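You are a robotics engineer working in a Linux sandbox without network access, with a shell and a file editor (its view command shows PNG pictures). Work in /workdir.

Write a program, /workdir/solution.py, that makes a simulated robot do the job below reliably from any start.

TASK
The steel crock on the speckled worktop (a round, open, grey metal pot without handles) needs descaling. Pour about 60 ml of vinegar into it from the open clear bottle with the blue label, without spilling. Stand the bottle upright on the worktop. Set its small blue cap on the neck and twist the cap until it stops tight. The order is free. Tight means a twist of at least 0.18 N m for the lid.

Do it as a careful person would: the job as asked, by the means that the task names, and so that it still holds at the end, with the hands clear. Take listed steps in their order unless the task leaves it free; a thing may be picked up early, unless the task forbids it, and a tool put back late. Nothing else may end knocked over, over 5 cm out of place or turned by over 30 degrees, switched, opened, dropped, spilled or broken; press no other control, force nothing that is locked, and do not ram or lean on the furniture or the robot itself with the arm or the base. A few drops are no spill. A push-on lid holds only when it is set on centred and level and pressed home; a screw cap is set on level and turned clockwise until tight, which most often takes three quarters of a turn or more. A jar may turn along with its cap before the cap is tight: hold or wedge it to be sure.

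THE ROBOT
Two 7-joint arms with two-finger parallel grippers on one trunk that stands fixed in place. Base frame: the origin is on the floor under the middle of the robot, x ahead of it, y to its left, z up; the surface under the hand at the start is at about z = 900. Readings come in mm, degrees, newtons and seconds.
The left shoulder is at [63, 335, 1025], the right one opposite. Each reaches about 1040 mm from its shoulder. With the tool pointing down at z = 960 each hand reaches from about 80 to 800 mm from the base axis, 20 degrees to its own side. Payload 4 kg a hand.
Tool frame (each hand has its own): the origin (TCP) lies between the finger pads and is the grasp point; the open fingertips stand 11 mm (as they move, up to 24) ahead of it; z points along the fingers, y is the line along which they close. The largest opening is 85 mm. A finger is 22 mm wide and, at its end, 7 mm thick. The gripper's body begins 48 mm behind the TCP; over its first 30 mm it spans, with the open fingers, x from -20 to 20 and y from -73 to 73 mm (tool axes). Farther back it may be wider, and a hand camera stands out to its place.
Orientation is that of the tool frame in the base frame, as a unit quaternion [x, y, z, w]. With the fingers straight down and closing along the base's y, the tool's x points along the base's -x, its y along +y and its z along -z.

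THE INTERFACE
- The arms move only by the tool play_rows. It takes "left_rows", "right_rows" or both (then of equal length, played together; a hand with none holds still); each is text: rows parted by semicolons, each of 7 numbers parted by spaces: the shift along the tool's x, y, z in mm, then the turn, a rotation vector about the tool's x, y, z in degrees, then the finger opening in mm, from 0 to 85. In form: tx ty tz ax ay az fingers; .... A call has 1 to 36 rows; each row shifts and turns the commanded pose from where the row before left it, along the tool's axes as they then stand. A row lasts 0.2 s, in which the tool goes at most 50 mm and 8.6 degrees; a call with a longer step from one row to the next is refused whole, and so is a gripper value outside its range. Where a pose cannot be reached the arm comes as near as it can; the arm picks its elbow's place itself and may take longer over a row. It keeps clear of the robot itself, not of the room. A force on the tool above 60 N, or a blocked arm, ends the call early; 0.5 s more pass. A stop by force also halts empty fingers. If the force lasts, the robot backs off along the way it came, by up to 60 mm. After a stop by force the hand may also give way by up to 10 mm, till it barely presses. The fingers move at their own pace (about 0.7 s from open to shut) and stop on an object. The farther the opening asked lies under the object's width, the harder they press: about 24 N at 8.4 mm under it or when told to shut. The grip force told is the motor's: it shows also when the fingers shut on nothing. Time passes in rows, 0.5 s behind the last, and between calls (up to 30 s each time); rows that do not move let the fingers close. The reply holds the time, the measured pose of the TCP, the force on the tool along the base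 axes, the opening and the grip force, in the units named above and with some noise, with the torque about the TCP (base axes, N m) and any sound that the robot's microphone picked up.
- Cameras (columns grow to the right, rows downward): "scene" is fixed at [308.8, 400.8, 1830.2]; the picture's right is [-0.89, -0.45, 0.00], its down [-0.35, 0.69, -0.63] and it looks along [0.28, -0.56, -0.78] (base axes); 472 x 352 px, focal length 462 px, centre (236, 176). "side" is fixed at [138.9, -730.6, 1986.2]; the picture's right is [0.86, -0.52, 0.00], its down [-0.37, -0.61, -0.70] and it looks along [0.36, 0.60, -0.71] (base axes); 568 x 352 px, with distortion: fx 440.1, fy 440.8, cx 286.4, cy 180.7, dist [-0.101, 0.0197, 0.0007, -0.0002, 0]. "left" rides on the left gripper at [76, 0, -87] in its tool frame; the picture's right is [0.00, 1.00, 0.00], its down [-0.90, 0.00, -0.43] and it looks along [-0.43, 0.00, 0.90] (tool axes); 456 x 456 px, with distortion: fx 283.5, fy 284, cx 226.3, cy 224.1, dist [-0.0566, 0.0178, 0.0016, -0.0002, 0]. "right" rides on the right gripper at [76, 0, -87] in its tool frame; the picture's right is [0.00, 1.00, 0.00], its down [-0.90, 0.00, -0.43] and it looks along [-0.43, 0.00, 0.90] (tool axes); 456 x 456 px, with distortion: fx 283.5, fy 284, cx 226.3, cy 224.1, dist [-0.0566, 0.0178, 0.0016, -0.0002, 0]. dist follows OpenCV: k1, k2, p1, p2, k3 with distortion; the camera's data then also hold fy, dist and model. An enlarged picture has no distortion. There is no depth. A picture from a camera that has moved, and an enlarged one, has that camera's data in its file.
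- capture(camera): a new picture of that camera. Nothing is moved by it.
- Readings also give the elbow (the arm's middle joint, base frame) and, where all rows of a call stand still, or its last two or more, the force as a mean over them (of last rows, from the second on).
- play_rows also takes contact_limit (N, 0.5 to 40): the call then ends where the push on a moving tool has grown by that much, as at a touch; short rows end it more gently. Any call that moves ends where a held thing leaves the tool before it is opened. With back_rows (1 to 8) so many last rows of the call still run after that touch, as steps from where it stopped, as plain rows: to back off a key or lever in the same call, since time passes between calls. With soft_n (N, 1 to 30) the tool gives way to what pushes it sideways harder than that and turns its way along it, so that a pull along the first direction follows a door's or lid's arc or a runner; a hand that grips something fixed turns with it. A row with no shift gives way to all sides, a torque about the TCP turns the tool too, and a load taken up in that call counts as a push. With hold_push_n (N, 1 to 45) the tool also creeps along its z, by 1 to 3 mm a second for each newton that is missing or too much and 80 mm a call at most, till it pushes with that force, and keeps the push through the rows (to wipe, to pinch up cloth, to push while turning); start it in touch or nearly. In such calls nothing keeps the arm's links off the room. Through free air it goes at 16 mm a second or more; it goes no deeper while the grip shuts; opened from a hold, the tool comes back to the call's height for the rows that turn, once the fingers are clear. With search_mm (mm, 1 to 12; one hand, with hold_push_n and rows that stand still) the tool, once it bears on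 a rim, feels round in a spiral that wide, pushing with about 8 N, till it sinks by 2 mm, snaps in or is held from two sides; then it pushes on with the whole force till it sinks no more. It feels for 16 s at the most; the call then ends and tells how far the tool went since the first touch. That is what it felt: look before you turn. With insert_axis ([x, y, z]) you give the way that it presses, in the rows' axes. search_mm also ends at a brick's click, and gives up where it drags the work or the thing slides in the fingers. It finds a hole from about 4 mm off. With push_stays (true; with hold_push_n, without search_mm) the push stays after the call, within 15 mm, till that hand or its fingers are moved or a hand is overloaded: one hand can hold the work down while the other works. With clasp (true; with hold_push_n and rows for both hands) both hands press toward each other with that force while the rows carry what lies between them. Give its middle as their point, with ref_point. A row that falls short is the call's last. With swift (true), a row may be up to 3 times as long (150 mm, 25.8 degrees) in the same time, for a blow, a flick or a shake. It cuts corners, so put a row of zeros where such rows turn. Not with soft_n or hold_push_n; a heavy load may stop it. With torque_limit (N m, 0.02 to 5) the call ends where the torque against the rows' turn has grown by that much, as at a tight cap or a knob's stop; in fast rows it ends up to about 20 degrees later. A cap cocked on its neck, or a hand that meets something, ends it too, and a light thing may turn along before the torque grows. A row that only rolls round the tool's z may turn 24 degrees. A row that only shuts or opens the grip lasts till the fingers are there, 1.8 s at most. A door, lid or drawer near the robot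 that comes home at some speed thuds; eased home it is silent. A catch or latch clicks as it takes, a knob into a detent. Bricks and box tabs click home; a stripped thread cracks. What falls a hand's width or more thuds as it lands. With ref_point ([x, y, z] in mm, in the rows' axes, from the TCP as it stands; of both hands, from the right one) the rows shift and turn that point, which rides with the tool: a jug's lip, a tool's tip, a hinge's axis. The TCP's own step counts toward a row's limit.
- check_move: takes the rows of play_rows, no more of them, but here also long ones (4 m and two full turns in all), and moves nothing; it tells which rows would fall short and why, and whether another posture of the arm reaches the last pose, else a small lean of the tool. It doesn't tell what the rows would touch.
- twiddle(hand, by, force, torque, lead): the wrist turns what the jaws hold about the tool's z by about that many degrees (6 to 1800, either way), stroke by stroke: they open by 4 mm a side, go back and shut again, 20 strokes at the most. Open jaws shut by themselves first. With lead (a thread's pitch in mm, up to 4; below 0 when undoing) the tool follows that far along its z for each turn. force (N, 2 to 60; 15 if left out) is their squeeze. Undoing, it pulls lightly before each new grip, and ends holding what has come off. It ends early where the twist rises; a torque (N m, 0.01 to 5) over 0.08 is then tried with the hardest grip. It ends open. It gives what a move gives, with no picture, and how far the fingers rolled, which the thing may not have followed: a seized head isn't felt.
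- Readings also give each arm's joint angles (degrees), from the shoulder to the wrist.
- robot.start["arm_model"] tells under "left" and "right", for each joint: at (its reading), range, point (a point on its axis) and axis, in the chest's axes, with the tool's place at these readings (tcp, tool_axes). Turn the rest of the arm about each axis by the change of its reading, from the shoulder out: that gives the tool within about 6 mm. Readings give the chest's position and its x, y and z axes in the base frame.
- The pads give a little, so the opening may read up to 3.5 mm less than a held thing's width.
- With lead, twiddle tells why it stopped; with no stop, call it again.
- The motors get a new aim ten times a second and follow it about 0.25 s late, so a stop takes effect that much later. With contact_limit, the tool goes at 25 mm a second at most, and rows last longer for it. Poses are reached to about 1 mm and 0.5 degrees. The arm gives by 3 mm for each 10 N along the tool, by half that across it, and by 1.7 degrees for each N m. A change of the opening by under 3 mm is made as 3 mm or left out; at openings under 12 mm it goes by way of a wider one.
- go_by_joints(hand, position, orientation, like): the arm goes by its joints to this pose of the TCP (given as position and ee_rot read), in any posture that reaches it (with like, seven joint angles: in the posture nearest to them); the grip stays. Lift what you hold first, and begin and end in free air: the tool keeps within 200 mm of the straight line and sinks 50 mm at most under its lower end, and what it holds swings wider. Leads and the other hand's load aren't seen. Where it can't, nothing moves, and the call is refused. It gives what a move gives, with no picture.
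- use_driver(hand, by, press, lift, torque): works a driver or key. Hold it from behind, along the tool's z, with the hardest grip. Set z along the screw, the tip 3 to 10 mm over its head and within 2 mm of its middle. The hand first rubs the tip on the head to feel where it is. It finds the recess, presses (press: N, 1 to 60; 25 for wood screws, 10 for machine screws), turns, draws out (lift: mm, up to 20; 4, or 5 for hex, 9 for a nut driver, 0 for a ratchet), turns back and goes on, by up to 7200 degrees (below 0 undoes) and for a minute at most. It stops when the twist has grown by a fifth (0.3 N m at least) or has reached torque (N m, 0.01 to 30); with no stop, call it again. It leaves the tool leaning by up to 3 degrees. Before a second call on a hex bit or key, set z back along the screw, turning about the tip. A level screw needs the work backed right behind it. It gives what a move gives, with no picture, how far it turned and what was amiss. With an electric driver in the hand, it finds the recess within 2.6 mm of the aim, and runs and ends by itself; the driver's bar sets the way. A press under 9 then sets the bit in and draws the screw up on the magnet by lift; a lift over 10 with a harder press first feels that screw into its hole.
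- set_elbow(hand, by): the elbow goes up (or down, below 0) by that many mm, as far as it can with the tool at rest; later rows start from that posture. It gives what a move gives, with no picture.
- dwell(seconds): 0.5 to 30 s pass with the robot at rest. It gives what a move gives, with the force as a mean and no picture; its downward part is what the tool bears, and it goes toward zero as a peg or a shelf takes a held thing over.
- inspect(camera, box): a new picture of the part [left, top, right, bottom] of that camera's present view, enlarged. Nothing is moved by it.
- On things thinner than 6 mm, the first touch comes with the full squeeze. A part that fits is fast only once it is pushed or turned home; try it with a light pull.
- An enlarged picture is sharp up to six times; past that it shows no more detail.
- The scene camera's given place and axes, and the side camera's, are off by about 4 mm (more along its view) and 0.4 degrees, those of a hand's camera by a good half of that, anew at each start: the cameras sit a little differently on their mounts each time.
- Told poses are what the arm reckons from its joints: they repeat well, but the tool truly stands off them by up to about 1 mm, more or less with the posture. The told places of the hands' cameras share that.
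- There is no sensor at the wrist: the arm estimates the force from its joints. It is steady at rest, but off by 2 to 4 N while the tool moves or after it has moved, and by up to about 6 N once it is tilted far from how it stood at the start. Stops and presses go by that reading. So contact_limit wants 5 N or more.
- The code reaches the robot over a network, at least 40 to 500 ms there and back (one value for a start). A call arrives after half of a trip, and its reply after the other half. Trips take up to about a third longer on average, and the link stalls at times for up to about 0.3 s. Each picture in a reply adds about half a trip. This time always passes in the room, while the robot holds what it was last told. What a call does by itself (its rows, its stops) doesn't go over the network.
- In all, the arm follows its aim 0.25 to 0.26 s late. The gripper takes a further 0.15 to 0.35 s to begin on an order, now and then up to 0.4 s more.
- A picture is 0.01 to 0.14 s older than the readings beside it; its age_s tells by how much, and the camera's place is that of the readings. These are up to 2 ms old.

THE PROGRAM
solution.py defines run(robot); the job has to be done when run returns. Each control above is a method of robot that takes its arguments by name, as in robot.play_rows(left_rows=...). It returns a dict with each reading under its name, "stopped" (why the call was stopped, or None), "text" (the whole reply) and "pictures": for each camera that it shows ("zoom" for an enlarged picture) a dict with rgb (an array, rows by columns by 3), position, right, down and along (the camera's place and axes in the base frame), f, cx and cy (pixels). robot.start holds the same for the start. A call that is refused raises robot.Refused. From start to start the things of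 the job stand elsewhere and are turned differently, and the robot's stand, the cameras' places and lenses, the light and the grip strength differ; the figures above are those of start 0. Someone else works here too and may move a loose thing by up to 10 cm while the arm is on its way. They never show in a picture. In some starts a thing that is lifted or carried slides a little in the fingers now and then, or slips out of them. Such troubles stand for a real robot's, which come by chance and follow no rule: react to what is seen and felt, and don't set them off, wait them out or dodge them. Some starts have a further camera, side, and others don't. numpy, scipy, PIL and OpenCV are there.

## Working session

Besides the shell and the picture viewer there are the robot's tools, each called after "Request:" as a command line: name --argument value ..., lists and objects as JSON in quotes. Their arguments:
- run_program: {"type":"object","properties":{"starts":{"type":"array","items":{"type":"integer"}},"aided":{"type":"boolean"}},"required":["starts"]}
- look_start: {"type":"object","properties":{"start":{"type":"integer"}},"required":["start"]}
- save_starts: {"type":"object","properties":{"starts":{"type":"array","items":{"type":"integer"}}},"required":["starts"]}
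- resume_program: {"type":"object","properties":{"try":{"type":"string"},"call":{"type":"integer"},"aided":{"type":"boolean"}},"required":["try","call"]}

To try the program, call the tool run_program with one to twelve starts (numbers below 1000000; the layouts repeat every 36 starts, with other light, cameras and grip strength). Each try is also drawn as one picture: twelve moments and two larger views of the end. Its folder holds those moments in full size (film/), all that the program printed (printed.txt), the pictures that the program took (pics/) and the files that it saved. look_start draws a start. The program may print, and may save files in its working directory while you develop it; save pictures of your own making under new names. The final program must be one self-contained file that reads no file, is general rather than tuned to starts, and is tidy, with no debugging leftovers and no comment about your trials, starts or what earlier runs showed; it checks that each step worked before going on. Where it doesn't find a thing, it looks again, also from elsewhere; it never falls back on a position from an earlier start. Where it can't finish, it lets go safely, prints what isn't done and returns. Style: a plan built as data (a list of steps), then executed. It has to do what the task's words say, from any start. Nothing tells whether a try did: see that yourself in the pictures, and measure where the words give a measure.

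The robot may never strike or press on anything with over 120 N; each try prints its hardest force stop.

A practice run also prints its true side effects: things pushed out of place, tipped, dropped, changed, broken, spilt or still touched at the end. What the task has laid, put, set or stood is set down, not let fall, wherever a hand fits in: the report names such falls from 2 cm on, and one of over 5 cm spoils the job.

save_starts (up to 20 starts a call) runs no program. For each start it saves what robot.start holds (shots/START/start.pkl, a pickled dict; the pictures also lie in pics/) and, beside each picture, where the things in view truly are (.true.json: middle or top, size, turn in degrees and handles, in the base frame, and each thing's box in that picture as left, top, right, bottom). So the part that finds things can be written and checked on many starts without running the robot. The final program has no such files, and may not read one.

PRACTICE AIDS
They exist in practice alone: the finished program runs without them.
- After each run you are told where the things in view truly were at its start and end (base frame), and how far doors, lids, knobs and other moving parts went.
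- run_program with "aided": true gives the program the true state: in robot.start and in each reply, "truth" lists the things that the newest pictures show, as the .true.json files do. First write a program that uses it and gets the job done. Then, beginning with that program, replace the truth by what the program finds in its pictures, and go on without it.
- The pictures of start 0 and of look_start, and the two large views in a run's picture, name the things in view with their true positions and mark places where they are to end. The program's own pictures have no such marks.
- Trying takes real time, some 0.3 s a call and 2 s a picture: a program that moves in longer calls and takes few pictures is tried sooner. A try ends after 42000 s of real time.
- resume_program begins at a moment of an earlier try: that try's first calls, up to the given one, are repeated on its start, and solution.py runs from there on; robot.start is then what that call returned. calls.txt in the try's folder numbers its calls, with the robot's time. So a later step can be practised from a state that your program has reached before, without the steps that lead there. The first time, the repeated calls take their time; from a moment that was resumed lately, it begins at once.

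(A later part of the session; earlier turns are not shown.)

```bash
cd /workdir; ls; wc -l src/*.py dev/*.py
```

```text
dev
mont.py
pics
runs
shots
solution.py
src
start0
summ.py
v
  466 src/core.py
   77 src/picture.py
   88 src/plan.py
  173 src/vision.py
   65 dev/base.py
   20 dev/e1.py
   38 dev/e2.py
   26 dev/e3.py
   28 dev/e4.py
   20 dev/e5.py
   48 dev/e6.py
   54 dev/e7.py
   52 dev/kin.py
    8 dev/layouts.py
   18 dev/lib.py
   35 dev/pk.py
    8 dev/showlog.py
   15 dev/slips.py
   11 dev/t1.py
   15 dev/t2.py
   15 dev/t3.py
   12 dev/t4.py
   29 dev/t5.py
   12 dev/t6.py
   14 dev/tile.py
   15 dev/v1.py
   29 dev/v10.py
   16 dev/v2.py
   23 dev/v3.py
   14 dev/v4.py
   24 dev/v5.py
   20 dev/v6.py
   26 dev/v7.py
   20 dev/v8.py
    7 dev/v9.py
  110 dev/x1.py
 1651 total
```

```bash
cd /workdir; cat src/core.py
```

```text
"""Pour 60 ml of vinegar into the steel crock, stand the bottle up and screw its cap on.

One hand (the holder) takes the bottle from the side, reads the level with its camera and tilts
the bottle to the angle at which 60 ml less stay in it. The other hand (the helper) watches the
crock, then fetches the cap and twists it on while the holder steadies the bottle.
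Lengths are in mm, angles in degrees, places in the base frame.
"""
from functools import cached_property

import cv2
import numpy as np
from scipy import ndimage, optimize
from scipy.spatial.transform import Rotation

# The things.
TOP = 900.0
BOTTLE_R, BOTTLE_H, MOUTH_R = 26.5, 186.0, 13.0
RING_R, RING_LOW, RING_HIGH = 15.5, 165.0, 168.5
LABEL_LOW, LABEL_HIGH = 10.0, 84.0
CAP_R, CAP_H = 15.3, 16.0
CROCK_R, CROCK_H = 58.0, 125.0
CLUTTER_H = 95.0
SIZE = {"bottle": (BOTTLE_R, BOTTLE_H), "crock": (CROCK_R, CROCK_H), "cap": (CAP_R, CAP_H)}

# The furniture, from the worktop's front edge and the sink's near edge.
WORKTOP_DEPTH = 596.0
CABINET_FROM, CABINET_Z = 285.0, 1465.0
TAP_FROM, TAP_SIDE, TAP_Z = 325.0, 210.0, 1270.0

# How the bottle is held and carried.
GRIP_PITCH, GRIP_HEIGHT = 10.0, 58.0
STAND_OFF, CARRY_LIFT = 110.0, 35.0
FULL_ROLL = 106.0
OPEN, CAP_OPEN = 85.0, 56.0
CAP_GRIP, CAP_HOVER, NECK_HOVER = 26.0, 70.0, 50.0

UP = np.array([0.0, 0.0, 1.0])
OTHER = {"left": "right", "right": "left"}
SIDE = {"left": 1.0, "right": -1.0}
CAMERA_AT = np.array([76.0, 0.0, -87.0])
CAMERA_TILT = 25.4


class Failed(Exception):
    """A step could not be done."""


# ---------------------------------------------------------------- geometry

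def unit(v):
    v = np.asarray(v, float)
    return v / np.linalg.norm(v, axis=-1, keepdims=True)


def heading(yaw):
    a = np.radians(yaw)
    return np.stack([np.cos(a), np.sin(a), np.zeros_like(a)], -1)


def bearing(v):
    return np.degrees(np.arctan2(v[..., 1], v[..., 0]))


def at_height(xy, z):
    xy = np.asarray(xy, float)
    return np.stack(np.broadcast_arrays(xy[..., 0], xy[..., 1], z), -1)


def tool_axes(yaw, pitch, roll=0.0):
    """Fingers toward `yaw`, `pitch` below level; the camera is on top at a roll of 0."""
    yaw, pitch, roll = np.broadcast_arrays(yaw, pitch, roll)
    level = Rotation.from_euler("ZYX", np.stack([yaw, pitch, roll], -1), degrees=True)
    return level.as_matrix() @ np.array([[0.0, 0, 1], [0, -1, 0], [1, 0, 0]])


def turn_between(a, b):
    """The turn from axes a to axes b, as a rotation vector in a's own frame."""
    return Rotation.from_matrix(np.swapaxes(a, -1, -2) @ b).as_rotvec(degrees=True)


def between(p0, axes0, p1, axes1, t):
    turn = Rotation.from_rotvec(turn_between(axes0, axes1) * t, degrees=True).as_matrix()
    return p0 + (p1 - p0) * t, axes0 @ turn


def steps_for(p0, axes0, p1, axes1, shift, turn):
    far = np.linalg.norm(p1 - p0, axis=-1).max() / shift
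    round_ = np.linalg.norm(turn_between(axes0, axes1), axis=-1).max() / turn
    return int(max(1, np.ceil(far), np.ceil(round_)))


def looking(eye, target, roll, above=0.0):
    """The tool's pose with its camera at `eye` and the target `above` degrees over its view's middle."""
    ray = target - eye
    dip = np.degrees(np.arctan2(-ray[..., 2], np.hypot(ray[..., 0], ray[..., 1])))
    axes = tool_axes(bearing(ray), dip + (above - CAMERA_TILT) * np.cos(np.radians(roll)), roll)
    return eye - axes @ CAMERA_AT, axes


class Grip:
    """Where the bottle sits in the holder, in the tool's axes."""

    def __init__(self, height=GRIP_HEIGHT, depth=0.0, pitch=GRIP_PITCH):
        a = np.radians(pitch)
        self.height, self.depth, self.pitch = height, depth, pitch
        self.axis = np.array([np.cos(a), 0.0, -np.sin(a)])
        self.ahead = np.array([np.sin(a), 0.0, np.cos(a)])
        self.foot = self.ahead * depth - self.axis * height

    def point(self, height):
        return self.foot + np.multiply.outer(height, self.axis)

    def balls(self):
        return self.point(np.array([27.0, 60, 92, 122, 148, 172])), np.array([27.0, 27, 27, 22, 16, 16])

    def tilt(self, axes):
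        return np.degrees(np.arccos(np.clip((axes @ self.axis)[..., 2], -1, 1)))

    def roll_for(self, tilt):
        a = np.radians(self.pitch)
        return np.degrees(np.arccos((np.cos(np.radians(tilt)) - np.sin(a) ** 2) / np.cos(a) ** 2))

    def upright(self, xy, yaw, lift=0.0):
        """The tool's pose with the bottle's foot `lift` above xy."""
        axes = tool_axes(yaw, self.pitch)
        return at_height(xy, TOP + lift) - axes @ self.foot, axes

    def pouring(self, crock, yaw, side, roll):
        """The tool's pose, rolled to one side, with the lip over the crock's middle."""
        axes = tool_axes(yaw, self.pitch, side * roll)
        axis = axes @ self.axis
        outward = unit(axis * [1, 1, 0])
        under = unit(axis * axis[..., 2:] - UP)
        tilt = self.tilt(axes)
        lip = at_height(crock, TOP + CROCK_H + np.interp(tilt, [60, 75, 90], [52, 34, 22]))
        lip = lip - outward * np.interp(tilt, [60, 80], [22, 9])[..., None]
        return lip - under * MOUTH_R - axes @ self.point(BOTTLE_H), axes

    def beside(self, crock, yaw, side):
        """Where the bottle stands upright before it is rolled toward the crock."""
        return at_height(crock, TOP) + heading(yaw + 90.0 * side) * 155.0 + heading(yaw) * 15.0


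# ---------------------------------------------------------------- the arms and the room

def hand_balls(opening):
    """Balls that cover the gripper, its camera and the wrist's camera housing."""
    w = opening / 2
    balls = np.array([
        [0, 0, -135, 44], [0, 0, -92, 42], [-42, 0, -95, 20], [76, 0, -87, 22], [55, 0, -108, 16],
        [52, 25, -162, 28], [52, -25, -162, 28], [0, 46, -64, 24], [0, -46, -64, 24],
        [0, w + 14, -38, 18], [0, -w - 14, -38, 18], [0, w + 2, -12, 12], [0, -w - 2, -12, 12],
        [0, w + 2, 8, 11], [0, -w - 2, 8, 11]], float)
    return balls[:, :3], balls[:, 3]


class Arm:
    """Kinematics of one arm, for many postures at once."""
    LINKS = [(1, 3, 0.3, 50), (1, 3, 0.55, 50), (1, 3, 0.8, 52), (3, 5, 0.0, 68), (3, 5, 0.25, 50),
             (3, 5, 0.5, 48), (3, 5, 0.75, 50), (5, 6, 0.0, 60), (5, 6, 0.4, 46), (5, 6, 0.75, 44)]

    def __init__(self, start, name):
        model, chest = start["arm_model"][name], np.array(start["chest axes"]).T
        origin = np.array(start["chest position"])
        self.axis = unit(np.array(model["axis"]) @ chest.T)
        self.point = np.array(model["point"]) @ chest.T + origin
        self.zero = np.array(model["at"])
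        self.low, self.high = np.array(model["range"]).T
        self.tcp = chest @ model["tcp"] + origin
        self.axes = Rotation.from_matrix(chest @ np.array(model["tool_axes"]).T).as_matrix()
        self.cross = [np.cross(np.eye(3), a) for a in self.axis]

    def forward(self, q):
        """The tool's place and axes, and each joint's axis and place."""
        angle = np.radians(np.atleast_2d(q) - self.zero)
        sin, cos = np.sin(angle)[..., None, None], np.cos(angle)[..., None, None]
        turn, shift = np.tile(np.eye(3), (len(angle), 1, 1)), np.zeros((len(angle), 3))
        axes, points = [], []
        for i, k in enumerate(self.cross):
            axes.append(turn @ self.axis[i])
            points.append(turn @ self.point[i] + shift)
            turn = turn @ (np.eye(3) + sin[:, i] * k + (1 - cos[:, i]) * (k @ k))
            shift = points[-1] - turn @ self.point[i]
        return turn @ self.tcp + shift, turn @ self.axes, np.stack(axes, 1), np.stack(points, 1)

    def follow(self, q, p, axes, rounds=2):
        """Least joint motion from q to a pose, as the arm itself moves; and what is missing."""
        for left in range(rounds, -1, -1):
            tcp, now, joint_axes, points = self.forward(q)
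            twist = np.cross(now, axes, axis=-2).sum(-1) / 2
            away = np.einsum("...ij,...ij->...", now, axes) < 1
            twist[away] = unit(twist[away] + 1e-6)
            error = np.hstack([(p - tcp) / 300, twist])
            if not left:
                return q, np.linalg.norm(error, axis=1) * 300
            jac = np.concatenate([np.cross(joint_axes, tcp[:, None] - points) / 300, joint_axes], 2)
            square = jac.transpose(0, 2, 1) @ jac + 1e-4 * np.eye(6)
            step = (jac @ np.linalg.solve(square, error[..., None]))[..., 0]
            q = q + np.degrees(step / np.maximum(1, 2 * np.abs(step).max(1, keepdims=True)))

    def slack(self, q):
        """Degrees to the nearest joint limit."""
        return np.minimum(q - self.low, self.high - q).min(-1)

    def seeds(self, count):
        """Varied postures with the elbow up, to start the search for a pose from."""
        low, high = [-80, 5, -80, 30, -170, -110, -170], [80, 60, 80, 130, 170, 110, 170]
        return np.random.default_rng(count).uniform(low, high, (count, 7))

    def balls(self, q, opening, load=None):
        """Centres and radii of balls that cover the arm, the hand and what it holds."""
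        tcp, axes, _, points = self.forward(q)
        local, radii = hand_balls(opening)
        if load is not None:
            local, radii = np.vstack([local, load[0]]), np.r_[radii, load[1]]
        links = np.stack([points[:, a] * (1 - t) + points[:, b] * t for a, b, t, _ in self.LINKS], 1)
        centres = np.concatenate([links, tcp[:, None] + local @ axes.transpose(0, 2, 1)], 1)
        return centres, np.r_[[link[3] for link in self.LINKS], radii]


def box_gap(points, low, high):
    out = np.maximum(np.array(low) - points, points - np.array(high))
    return np.linalg.norm(np.maximum(out, 0), axis=-1) + np.minimum(out.max(-1), 0)


class Room:
    """What an arm has to keep clear of: furniture, upright cylinders and the other arm."""

    def __init__(self, front, sink, cylinders=(), balls=None, floor=TOP):
        far = 1e4
        self.front, self.floor, self.cylinders, self.balls = front, floor, list(cylinders), balls
        self.boxes = [([front + WORKTOP_DEPTH - 20, -far, 0], [far, far, far]),
                      ([front + CABINET_FROM, -far, CABINET_Z], [far, far, far]),
                      ([front + TAP_FROM, sink + TAP_SIDE, 0], [far, sink + TAP_SIDE + 90, TAP_Z]),
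                      ([-far, -far, 0], [-150, far, far]), ([-far, -55, 0], [15, 55, far])]

    def gap(self, centres, radii):
        """The least free space round each set of balls; less is needed over the bare top."""
        x, y, z = np.moveaxis(centres, -1, 0)
        gap = np.hypot(np.maximum(self.front - 40 - x, 0), np.maximum(z - self.floor, 0)) + 20
        for low, high in self.boxes:
            gap = np.minimum(gap, box_gap(centres, low, high))
        for cx, cy, radius, height in self.cylinders:
            out, above = np.hypot(x - cx, y - cy) - radius, z - TOP - height
            gap = np.minimum(gap, np.hypot(np.maximum(out, 0), np.maximum(above, 0)) + 8)
        if self.balls is not None:
            others, sizes = self.balls
            square = (centres ** 2).sum(-1)[..., None] - 2 * centres @ others.T + (others ** 2).sum(-1)
            gap = np.minimum(gap, (np.sqrt(np.maximum(square, 0)) - sizes).min(-1) - 15)
        return (gap - radii).min(-1)


def safety(arm, q, room, opening, load=None):
    """1 and more is ample room and joint range, 0 is none."""
    centres, radii = arm.balls(q, opening, load)
    outer = slice(7, None)
    own = np.linalg.norm(centres[:, outer, None] - centres[:, None, :2], axis=-1).min(-1) - 50
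    base = np.hypot(np.linalg.norm(centres[:, outer, :2] - arm.point[0, :2], axis=-1),
                    np.maximum(centres[:, outer, 2] - arm.point[1, 2], 0)) - 60
    gap = np.minimum(room.gap(centres, radii), (np.minimum(own, base) - radii[outer]).min(-1))
    return np.minimum((gap - 10) / 15, (arm.slack(q) - 2) / 10)


class Routes:
    """Many candidate routes of one arm, grown together and thinned out as they go."""

    def __init__(self, arm, q):
        self.arm, self.q = arm, np.atleast_2d(np.array(q, float))
        self.p, self.axes = arm.forward(self.q)[:2]
        self.safe, self.cost = np.full(len(self.q), 1.5), np.zeros(len(self.q))
        self.notes = {"trace": np.zeros((len(self.q), 0, 7))}

    def __len__(self):
        return len(self.q)

    def __getitem__(self, name):
        return self.notes[name]

    def keep(self, index):
        self.q, self.p, self.axes = self.q[index], self.p[index], self.axes[index]
        self.safe, self.cost = self.safe[index], self.cost[index]
        self.notes = {name: value[index] for name, value in self.notes.items()}
        return self

    def fork(self, **choices):
        """Branch every route over all combinations of these choices."""
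        for name, values in choices.items():
            values, count = np.array(values, float), len(self)
            self.keep(np.repeat(np.arange(count), len(values)))
            self.notes[name] = values[np.tile(np.arange(len(values)), count)]
        return self

    def worth(self):
        return np.minimum(self.safe, 1) + 0.2 * np.minimum(self.safe, 1.5) - self.cost

    def best(self, count):
        return self.keep(np.argsort(-self.worth())[:count])

    def clear_of(self, room, opening=OPEN, load=None, missing=0.0):
        """Keep the routes that stand free in this room."""
        if len(self):
            now = safety(self.arm, self.q, room, opening, load)
            self.safe = np.minimum(self.safe, np.where(missing < 2, now, -1))
        return self.keep(self.safe > 0)

    def traced(self):
        self.notes["trace"] = np.concatenate([self["trace"], self.q[:, None]], 1)
        return self

    def jump(self, p, axes, room, opening=OPEN, load=None):
        """Begin at these poses, in whatever posture lies near each route's present one."""
        if not len(self):
            return self
        p, axes = np.broadcast_to(p, self.p.shape), np.broadcast_to(axes, self.axes.shape)
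        q, missing = self.arm.follow(self.q, p, axes, 25)
        self.q, self.p, self.axes = (q + 180) % 360 - 180, p, axes
        self.notes["posture"] = self.q
        elbow = self.arm.forward(self.q)[3][:, 3]
        self.cost = self.cost + np.maximum(1330 - elbow[:, 2], 0) / 1500 + (self.q[:, 1] < 0) * 0.2
        return self.clear_of(room, opening, load, missing).traced()

    def go(self, p, axes, room, opening=OPEN, load=None):
        """Go on along straight lines to these poses."""
        if not len(self):
            return self
        self.notes["to"] = np.broadcast_to(p, self.p.shape)
        self.notes["to_axes"] = np.broadcast_to(axes, self.axes.shape)
        count = steps_for(self.p, self.axes, self["to"], self["to_axes"], 30, 9)
        for left in range(count, 0, -1):
            self.p, self.axes = between(self.p, self.axes, self["to"], self["to_axes"], 1 / left)
            q, missing = self.arm.follow(self.q, self.p, self.axes)
            self.cost = self.cost + np.abs(q - self.q).max(1) / 2500
            self.q = q
            if not len(self.clear_of(room, opening, load, missing)):
                break
        return self.traced()

    def winner(self):
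        if not len(self):
            return None
        self.best(1)
        return {"safe": self.safe[0], "worth": self.worth()[0], "q": self.q[0],
                **{name: value[0] for name, value in self.notes.items()}}


def joint_path(arm, q0, q1, room, opening, attempt=0):
    """Postures from q0 to q1, straight in the joints or by way of one more posture."""
    rng = np.random.default_rng(attempt)
    vias = (q0 + q1) / 2 + np.vstack([np.zeros(7), rng.normal(0, 1, (600, 7)) * rng.uniform(10, 50, (600, 1))])
    t = np.linspace(0, 1, 13)[:, None, None]
    paths = np.concatenate([q0 + (vias - q0) * t, (vias + (q1 - vias) * t)[1:]])
    ends = safety(arm, np.array([q0, q1]), room, opening).min()
    safe = safety(arm, paths[1:-1].reshape(-1, 7), room, opening).reshape(-1, len(vias)).min(0)
    length = np.linalg.norm(vias - q0, axis=1) + np.linalg.norm(vias - q1, axis=1)
    best = np.argmax(np.minimum(safe, 1.2) - np.abs(length - length[0] - 40 * attempt) / 200)
    if safe[best] < min(0.2, ends - 0.1):
        return None
    hops = []
    for a, b in [(q0, q1)] if best == 0 else [(q0, vias[best]), (vias[best], q1)]:
        count = int(np.ceil(np.abs(b - a).max() / 50))
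        hops += [a + (b - a) * (i + 1) / count for i in range(count)]
    return hops


# ---------------------------------------------------------------- the robot

class Rig:
    """The robot's controls, with the commanded poses kept track of."""

    def __init__(self, robot):
        self.robot, self.now = robot, robot.start
        self.arm = {hand: Arm(robot.start, hand) for hand in SIDE}
        self.aim = {hand: self.pose(hand) for hand in SIDE}
        self.opening = {hand: OPEN for hand in SIDE}

    def call(self, name, **arguments):
        reply = getattr(self.robot, name)(**arguments)
        if "left_position" in reply:
            self.now = reply
        return reply

    def pose(self, hand):
        return np.array(self.now[hand + "_position"]), Rotation.from_quat(self.now[hand + "_ee_rot"]).as_matrix()

    def joints(self, hand):
        return np.array(self.now[hand + "_joint angles"])

    def width(self, hand):
        return self.now[hand + "_width"]

    def balls(self, hand):
        centres, radii = self.arm[hand].balls(self.joints(hand), self.width(hand))
        return centres[0], radii

    def settled(self, hand, reply):
        """Whether the hand has reached its aim; if not, it goes on from where it is."""
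        (p, axes), (aim, aim_axes) = self.pose(hand), self.aim[hand]
        if reply["stopped"] or np.linalg.norm(p - aim) > 5 or np.linalg.norm(turn_between(axes, aim_axes)) > 2.5:
            self.aim[hand] = (p, axes)
            return False
        return True

    def play(self, hand, poses, **options):
        """One row to each pose; true if the hand got there without a stop."""
        for first in range(0, len(poses), 36):
            rows = []
            for p, axes in poses[first:first + 36]:
                aim, aim_axes = self.aim[hand]
                row = [*(aim_axes.T @ (p - aim)), *turn_between(aim_axes, axes), self.opening[hand]]
                rows.append(" ".join(f"{value:.3f}" for value in row))
                self.aim[hand] = (p, axes)
            if not self.settled(hand, self.call("play_rows", **{hand + "_rows": ";".join(rows)}, **options)):
                return False
        return True

    def move(self, hand, *goals, shift=25.0, turn=6.0, **options):
        """Straight lines through the goals, at most `shift` mm and `turn` degrees a row."""
        poses, last = [], self.aim[hand]
        for goal in goals:
            count = steps_for(*last, *goal, shift, turn)
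            poses += [between(*last, *goal, (i + 1) / count) for i in range(count)]
            last = goal
        return self.play(hand, poses, **options)

    def shift(self, hand, by, **options):
        p, axes = self.aim[hand]
        return self.move(hand, (p + by, axes), **options)

    def fingers(self, hand, opening):
        self.opening[hand] = opening
        self.play(hand, [self.aim[hand]])
        return self.width(hand)

    def wait(self, seconds):
        self.call("dwell", seconds=seconds)

    def hop(self, hand, q):
        p, axes = (value[0] for value in self.arm[hand].forward(q)[:2])
        try:
            reply = self.call("go_by_joints", hand=hand, position=p.tolist(), like=q.tolist(),
                              orientation=Rotation.from_matrix(axes).as_quat().tolist())
        except self.robot.Refused:
            return False
        self.aim[hand] = (p, axes)
        return self.settled(hand, reply)

    def swing(self, hand, q, room):
        """Take the empty hand to a posture along a free way in the joints."""
        for attempt in range(3):
            hops = joint_path(self.arm[hand], self.joints(hand), q, room, self.width(hand), attempt)
            if hops and all(self.hop(hand, hop) for hop in hops):
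                return True
        return False

    def capture(self, camera):
        return Picture(self.call("capture", camera=camera)["pictures"][camera])

    def close_up(self, picture, camera, target, radius):
        """An enlarged picture of what lies within `radius` of a point; the camera has not moved."""
        half = np.clip(radius * picture.focal[0] / ((target - picture.position) @ picture.axes[2]), 36, 200)
        middle = np.clip(picture.project(target), half, picture.size - half)
        return self.enlarge(camera, [*(middle - half), *(middle + half)])

    def enlarge(self, camera, box):
        return Picture(self.call("inspect", camera=camera, box=[int(round(v)) for v in box])["pictures"]["zoom"])
```

```bash
cd /workdir; cat src/picture.py src/vision.py
```

```text
# ---------------------------------------------------------------- pictures

def blur(image, sigma):
    return cv2.GaussianBlur(image, (0, 0), sigma)


class Picture:
    """One picture, with the camera that took it and the balls that cover the arms in it."""

    def __init__(self, data, balls=()):
        self.rgb = np.ascontiguousarray(data["rgb"])
        self.position = np.array(data["position"], float)
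        self.axes = np.array([data["right"], data["down"], data["along"]], float)
        self.focal = np.array([data["f"], data.get("fy", data["f"])], float)
        self.centre = np.array([data["cx"], data["cy"]], float)
        self.dist = np.array(data.get("dist", np.zeros(5)), float)
        self.size = np.array(self.rgb.shape[1::-1])
        self.balls = balls

    def distort(self, flat):
        k1, k2, p1, p2, k3 = self.dist
        x, y = flat[..., 0], flat[..., 1]
        r2 = np.minimum(x * x + y * y, 2.0)
        grown = 1 + r2 * (k1 + r2 * (k2 + r2 * k3))
        return np.stack([x * grown + 2 * p1 * x * y + p2 * (r2 + 2 * x * x),
                         y * grown + p1 * (r2 + 2 * y * y) + 2 * p2 * x * y], -1)

    def project(self, points):
        local = (np.asarray(points, float) - self.position) @ self.axes.T
        return self.centre + self.focal * self.distort(local[..., :2] / np.maximum(local[..., 2:], 1e-3))

    def rays(self, pixels):
        seen = (np.asarray(pixels, float) - self.centre) / self.focal
        flat = seen.copy()
        for _ in range(8):
            flat += seen - self.distort(flat)
        return unit(np.concatenate([flat, np.ones_like(flat[..., :1])], -1) @ self.axes)

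    def pixel_size(self, points):
        return np.linalg.norm(points - self.position, axis=-1) / self.focal[0]

    def sample(self, channel, points):
        """A channel's values where these points show; NaN outside the picture."""
        pixels = np.moveaxis(self.project(points), -1, 0)[::-1]
        return ndimage.map_coordinates(channel, pixels, order=1, cval=np.nan)

    @cached_property
    def colour(self):
        return np.log(blur(self.rgb.astype(np.float32), 0.7) + 12)

    @cached_property
    def light(self):
        return self.colour[..., :2].mean(-1)

    @cached_property
    def blue(self):
        return self.colour[..., 2] - self.colour[..., 0]

    @cached_property
    def speckle(self):
        """Contrast in all directions at once: near 1 on the worktop, near 0 on plain things."""
        down, right = np.gradient(np.log(np.exp(self.light) + 50))
        a, b, c = (blur(v, 1.5) for v in (right * right, down * down, right * down))
        least = np.sqrt(np.maximum((a + b) / 2 - np.hypot((a - b) / 2, c), 0))
        return np.minimum(least / np.percentile(least, 80), 1)

    @cached_property
    def unhidden(self):
        """1 where no arm is in the way, else 0."""
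        rays = self.rays(np.dstack(np.meshgrid(*(np.arange(2, n, 4) for n in self.size))))
        free = np.ones(rays.shape[:2], bool)
        for centres, radii in self.balls:
            to = centres - self.position
            square = (to ** 2).sum(-1) - radii ** 2
            free &= (rays @ to[square > 0].T < np.sqrt(square[square > 0])).all(-1)
        return cv2.resize(free.astype(np.float32), tuple(self.size))


def grid(centre, reach, step):
    """Points on a grid round a centre, out to `reach` along each of the three axes."""
    lines = [np.arange(-int(r / step), int(r / step) + 1) * step for r in reach]
    return centre + np.stack(np.meshgrid(*lines, indexing="ij"), -1).reshape(-1, 3)


def round_about(picture, feet, angles, radius, height):
    """Points round upright axes, at angles that count from the side facing the camera."""
    toward = bearing(picture.position - feet)[:, None] + angles
    return feet[:, None] + heading(toward) * radius + np.multiply.outer(height, UP)


def contrast(picture, channel, inner, outer, scale):
    """For each pair of points, 1 if the channel is clearly higher at the inner one."""
    step = np.tanh((picture.sample(channel, inner) - picture.sample(channel, outer)) / scale)
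    return np.nan_to_num(step * picture.sample(picture.unhidden, inner))


def cap_score(picture, feet, margin):
    """How much of the outline of a blue cap shows at each of these places."""
    angles = np.arange(-172.5, 180, 15)
    near = np.abs(angles) < 90

    def outline(grown):
        return round_about(picture, feet, angles, CAP_R + grown, np.where(near, -grown, CAP_H + grown))

    inner = outline(-margin)
    blue = np.sort(np.nan_to_num(picture.sample(picture.blue, inner), nan=-1))[:, -5]
    return contrast(picture, picture.blue, inner, outline(margin), 0.4).mean(-1) * np.clip(0.6 + 3 * blue, 0.2, 1)


def bottle_score(picture, feet, margin):
    """How much of the blue ring on a bottle's neck shows at each of these places."""
    angles = np.arange(-105, 106, 15)

    def ring(grown, height):
        return round_about(picture, feet, angles, RING_R + grown, height)

    inset = min(margin, 1.5)
    outer_side = contrast(picture, picture.blue, ring(-inset / 2, RING_LOW + inset), ring(margin, RING_LOW - margin), 0.4)
    inner_side = contrast(picture, picture.blue, ring(0, RING_HIGH - 1), ring(-2.5 - margin, RING_HIGH + margin), 0.4)
    body = round_about(picture, feet, np.tile([-90, 0, 90], 3), 14, np.repeat([25, 50, 75], 3))
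    beside = round_about(picture, feet, np.tile([-90, 90], 3), 45, np.repeat([25, 50, 75], 2))
    label = picture.sample(picture.blue, body).mean(-1) - picture.sample(picture.blue, beside).mean(-1)
    return (2 * outer_side + inner_side).mean(-1) / 3 * np.clip(np.nan_to_num(0.6 + 2.5 * label, nan=0.9), 0.5, 1)


def crock_score(picture, feet, margin):
    """How much of a crock's bright rim, with plain steel on both sides, shows at each of these places."""
    angles = np.arange(-172.5, 180, 15)
    near = np.abs(angles) < 90

    def rim(grown, lower=0.0):
        return round_about(picture, feet, angles, CROCK_R - 1.5 + grown, CROCK_H - lower)

    gap = 2 + 2 * margin
    shine = np.max([contrast(picture, picture.light, rim(off), rim(-gap), 0.4) for off in (-margin / 2, 0, margin / 2)], 0)
    line = np.minimum(shine, np.where(near, contrast(picture, picture.light, rim(0), rim(1, gap + 2), 0.4), 1))
    plain = np.concatenate([rim(-25), rim(0, 45)[:, near]], 1)
    rough = np.nan_to_num(picture.sample(picture.speckle, plain), nan=0.5).mean(-1)
    return (shine + line).mean(-1) / 2 * np.clip(1.5 - 1.5 * rough, 0, 1)


SCORE = {"bottle": bottle_score, "crock": crock_score, "cap": cap_score}


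def fit(picture, name, foot, reach, step):
    """The best place for a thing near a guess, and its score."""
    finest = float(picture.pixel_size(foot + UP * SIZE[name][1]))
    while True:
        feet = grid(foot, reach, step)
        scores = SCORE[name](picture, feet, max(step * 0.7, 1.5 * finest, 0.8))
        foot = feet[np.argmax(scores)]
        if step < max(finest, 0.3):
            return foot, scores.max()
        reach, step = np.minimum(reach, 1.5 * step), step / 2


def guesses(picture, name, centre, reach, count=3):
    """The likeliest places of a thing on the worktop, best first."""
    feet = grid(at_height(centre, TOP), (*reach, 0), 4)
    tops = feet + UP * SIZE[name][1]
    feet = feet[picture.sample(picture.unhidden, tops) > 0]
    scores, found = SCORE[name](picture, feet, 3.0), []
    while len(found) < 2 * count and len(feet):
        best = feet[np.argmax(scores)]
        found.append(fit(picture, name, best, (6, 6, 0), 2))
        apart = np.linalg.norm(feet - best, axis=1) > 25
        feet, scores = feet[apart], scores[apart]
    return sorted(found, key=lambda guess: -guess[1])[:count]


class Worktop:
    """The worktop's front edge, the sink's near edge, what is bare and what else stands there."""
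    STEP, BLEED = 5.0, 12.0
    X, Y = np.arange(150, 1000, STEP), np.arange(-800, 700, STEP)

    def __init__(self, pictures):
        self.pictures = pictures
        self.cells = at_height(np.dstack(np.meshgrid(self.X, self.Y, indexing="ij")), TOP)
        speckle = self.speckle(self.cells)
        with_top = (self.Y > -350) & (self.Y < 100)
        self.front = self.edge(self.X, np.ma.median(np.ma.masked_invalid(speckle[:, with_top]), 1), 220, 450, 8) + self.BLEED
        basin = (self.X > self.front + 220) & (self.X < self.front + 480)
        self.sink = self.edge(self.Y, -np.ma.median(np.ma.masked_invalid(speckle[basin]), 0), 50, 550, 16) - self.BLEED
        x, y = self.cells[..., 0], self.cells[..., 1]
        top = (x > self.front) & (x < self.front + WORKTOP_DEPTH - 40) & (y < self.sink)
        plain = ndimage.binary_opening(top & (speckle < 0.5), iterations=2)
        self.free = ndimage.distance_transform_edt(top & ~plain & np.isfinite(speckle)) * self.STEP
        self.clutter = self.cylinders(plain)

    def speckle(self, points):
        """The most speckle that any picture shows behind these points; NaN where none shows them."""
        seen = [np.where(p.sample(p.unhidden, points) > 0.9, p.sample(blur(p.speckle, 3), points), np.nan)
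                for p in self.pictures]
        return np.fmax.reduce(seen)

    @staticmethod
    def edge(line, profile, low, high, width):
        """Where a profile steps up most."""
        profile = np.interp(line, line[~np.ma.getmaskarray(profile)], profile.compressed())
        step = np.convolve(profile, np.r_[np.ones(width), -np.ones(width)], "same")
        return float(line[np.argmax(np.where((line > low) & (line < high), step, -np.inf))])

    def cylinders(self, plain):
        """Upright cylinders (x, y, radius, height) that cover the plain patches, handles included."""
        depth, found = ndimage.distance_transform_edt(plain) * self.STEP, []
        while depth.max() > 18:
            radius, middle = depth.max(), self.cells.reshape(-1, 3)[np.argmax(depth)]
            found.append((middle[0], middle[1], 0.75 * radius + 42, CLUTTER_H))
            depth[np.linalg.norm(self.cells - middle, axis=-1) < radius + 25] = 0
        return found

    def room_at(self, xy):
        """How far the worktop is bare round these places."""
        index = (np.asarray(xy) - [self.X[0], self.Y[0]]) / self.STEP
        return ndimage.map_coordinates(self.free, index.T, order=1)


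def label_shift(picture, foot):
    """How far above its due place the top edge of the held bottle's label shows."""
    shifts = np.arange(-45, 25, 0.5)
    feet = foot + np.multiply.outer(shifts, UP)
    score = 0
    for angles, edge in (np.arange(-70, 71, 5), LABEL_HIGH), (np.arange(115, 246, 5), LABEL_HIGH - 3):
        under, over = (round_about(picture, feet, angles, BOTTLE_R, edge + off) for off in (-1.5, 1.5))
        blue = np.nan_to_num(np.clip(picture.sample(picture.blue, under) * 3 + 1.5, 0, 1))
        score = score + (contrast(picture, picture.blue, under, over, 0.3) * blue).mean(-1)
    return shifts[np.argmax(score)], score.max()


LEVELS = np.arange(18.0, 116.0, 0.5)


def level_scores(picture, foot):
    """For each of LEVELS, how much the bottle's far wall looks like the vinegar's surface there.

    The vinegar hides what is behind it: under its edge there is no speckle and no label.
    """
    wall = round_about(picture, foot + np.multiply.outer(LEVELS, UP), np.arange(140.0, 221), BOTTLE_R - 2.5, 0.0)
    red, green, blue = (picture.sample(picture.colour[..., i], wall) for i in range(3))
    looks = np.nan_to_num(np.stack([3 * (red - green), blue - green, 0.7 * green]))
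    change = np.linalg.norm((looks[..., 4:] - looks[..., :-4])[[0, 2]], axis=0)
    busy = np.log(change.mean(1) + 0.2 * np.nan_to_num(blue - red > -0.15).mean(1) + 0.02)
    edge = np.tanh(np.linalg.norm(ndimage.gaussian_filter(looks, (0, 2.5, 2), order=(0, 1, 0)), axis=0) * 25).mean(1)
    scores = np.zeros(len(LEVELS))
    for i, level in enumerate(LEVELS):
        under, over = busy[(LEVELS > 27) & (LEVELS < level - 2)], busy[(LEVELS > level) & (LEVELS < level + 15)]
        if len(under) > 3 and len(over) > 10:
            scores[i] = max(over.mean() - (under.mean() + under[-20:].mean()) / 2, 0) * edge[i]
    return scores
```

```bash
cd /workdir; cat src/plan.py
```

```text
# ---------------------------------------------------------------- planning

def plan_view(arm, q, eyes, target, room):
    """The handiest posture with the camera at one of the eyes (x, y, z, cost), looking at the target."""
    routes = Routes(arm, np.vstack([q, arm.seeds(14)])).fork(eye=eyes, roll=[0, 180])
    routes.jump(*looking(routes["eye"][:, :3], target, routes["roll"]), room)
    routes.cost += routes["eye"][:, 3] + np.abs(routes.q - q).sum(1) / 1500
    return routes.winner()


def plan_grasp(routes, bottle, room, room_without_bottle):
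    """Grow routes that come down before the bottle, slide round it and lift it."""
    grip = Grip()
    routes.fork(grasp_yaw=np.arange(-135, 136, 15))
    p, axes = grip.upright(bottle, routes["grasp_yaw"])
    routes.jump(p - heading(routes["grasp_yaw"]) * STAND_OFF + UP * 120, axes, room)
    routes.go(routes.p - UP * 120, routes.axes, room)
    routes.go(*grip.upright(bottle, routes["grasp_yaw"]), room_without_bottle)
    return routes.go(routes.p + UP * CARRY_LIFT, routes.axes, room_without_bottle, 2 * BOTTLE_R)


def plan_pour(routes, grip, crock, room):
    """Grow routes that carry the bottle beside the crock, pour and come upright again."""
    held = dict(room=room, opening=2 * BOTTLE_R, load=grip.balls())
    routes.fork(pour_yaw=np.arange(-120, 121, 15), side=[-1, 1], carry_lift=[CARRY_LIFT, CROCK_H + 30])
    routes.keep(np.abs(routes["pour_yaw"] - bearing(routes.axes[:, :, 2])) < 110)
    routes.cost += (routes["carry_lift"] - CARRY_LIFT) / 400

    def beside(lift):
        return grip.upright(grip.beside(crock, routes["pour_yaw"], routes["side"]), routes["pour_yaw"], lift)

    def rolled(roll):
        return grip.pouring(crock, routes["pour_yaw"], routes["side"], roll)

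    legs = [lambda: (at_height(routes.p, TOP + grip.height + routes["carry_lift"]), routes.axes),
            lambda: beside(routes["carry_lift"]), lambda: rolled(60), lambda: rolled(FULL_ROLL),
            lambda: rolled(60), lambda: beside(CARRY_LIFT)]
    for leg in legs:
        if len(routes):
            routes.go(*leg(), **held)
    return routes


def plan_set_down(routes, grip, spots, room):
    """Grow routes that stand the bottle on one of the spots (x, y, cost) and draw back from it."""
    held = dict(room=room, opening=2 * BOTTLE_R, load=grip.balls())
    routes.fork(spot=spots, stand_yaw=np.arange(-105, 106, 15), return_lift=[CARRY_LIFT, CROCK_H + 30])
    routes.keep(np.abs(routes["stand_yaw"] - bearing(routes.axes[:, :, 2])) < 70)
    routes.cost += routes["spot"][:, 2] + (routes["return_lift"] - CARRY_LIFT) / 400
    legs = [(lambda: (at_height(routes.p, TOP + grip.height + routes["return_lift"]), routes.axes), held),
            (lambda: grip.upright(routes["spot"], routes["stand_yaw"], routes["return_lift"]), held),
            (lambda: grip.upright(routes["spot"], routes["stand_yaw"]), dict(room=room)),
            (lambda: (routes.p - heading(routes["stand_yaw"]) * 70, routes.axes), dict(room=room))]
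    for leg, how in legs:
        if len(routes):
            routes.go(*leg(), **how)
    return routes


def upright_tool(xy, z, yaw, pitch=90.0):
    return at_height(xy, z), tool_axes(yaw, pitch)


def plan_fetch(routes, cap, room, pitch=90.0):
    """Grow routes that come down on the cap and lift it."""
    routes.fork(cap_yaw=np.arange(-180, 180, 30), veer=[-45, 0, 45])
    inward = heading(bearing(routes.arm.point[0, :2] - cap) + routes["veer"])
    routes.notes["above"] = at_height(cap, TOP + 200) + inward * 140
    routes.cost += np.abs(routes["veer"]) / 500
    routes.jump(routes["above"], tool_axes(routes["cap_yaw"], pitch), room, CAP_OPEN)
    for z in CAP_HOVER, CAP_GRIP + 8, CAP_HOVER:
        routes.go(at_height(cap, TOP + z), routes.axes, room, CAP_OPEN)
    return routes.go(routes["above"], routes.axes, room, CAP_OPEN)


def plan_twist(routes, spot, room):
    """Grow routes that carry the cap over the neck, with room for the wrist to roll."""
    routes.fork(neck_yaw=np.arange(-180, 180, 30))
    routes.keep(np.abs(turn_between(routes.axes, tool_axes(routes["neck_yaw"], 90.0))[:, 2]) < 125)
    legs = [lambda: (at_height(routes.p, TOP + BOTTLE_H + NECK_HOVER), routes.axes),
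            lambda: upright_tool(spot, TOP + BOTTLE_H + NECK_HOVER, routes["neck_yaw"]),
            lambda: upright_tool(spot, TOP + BOTTLE_H + 10, routes["neck_yaw"])]
    for leg in legs:
        if len(routes):
            routes.go(*leg(), room, CAP_OPEN)
    routes.cost += np.abs(routes.q[:, 6]) / 500
    return routes
```

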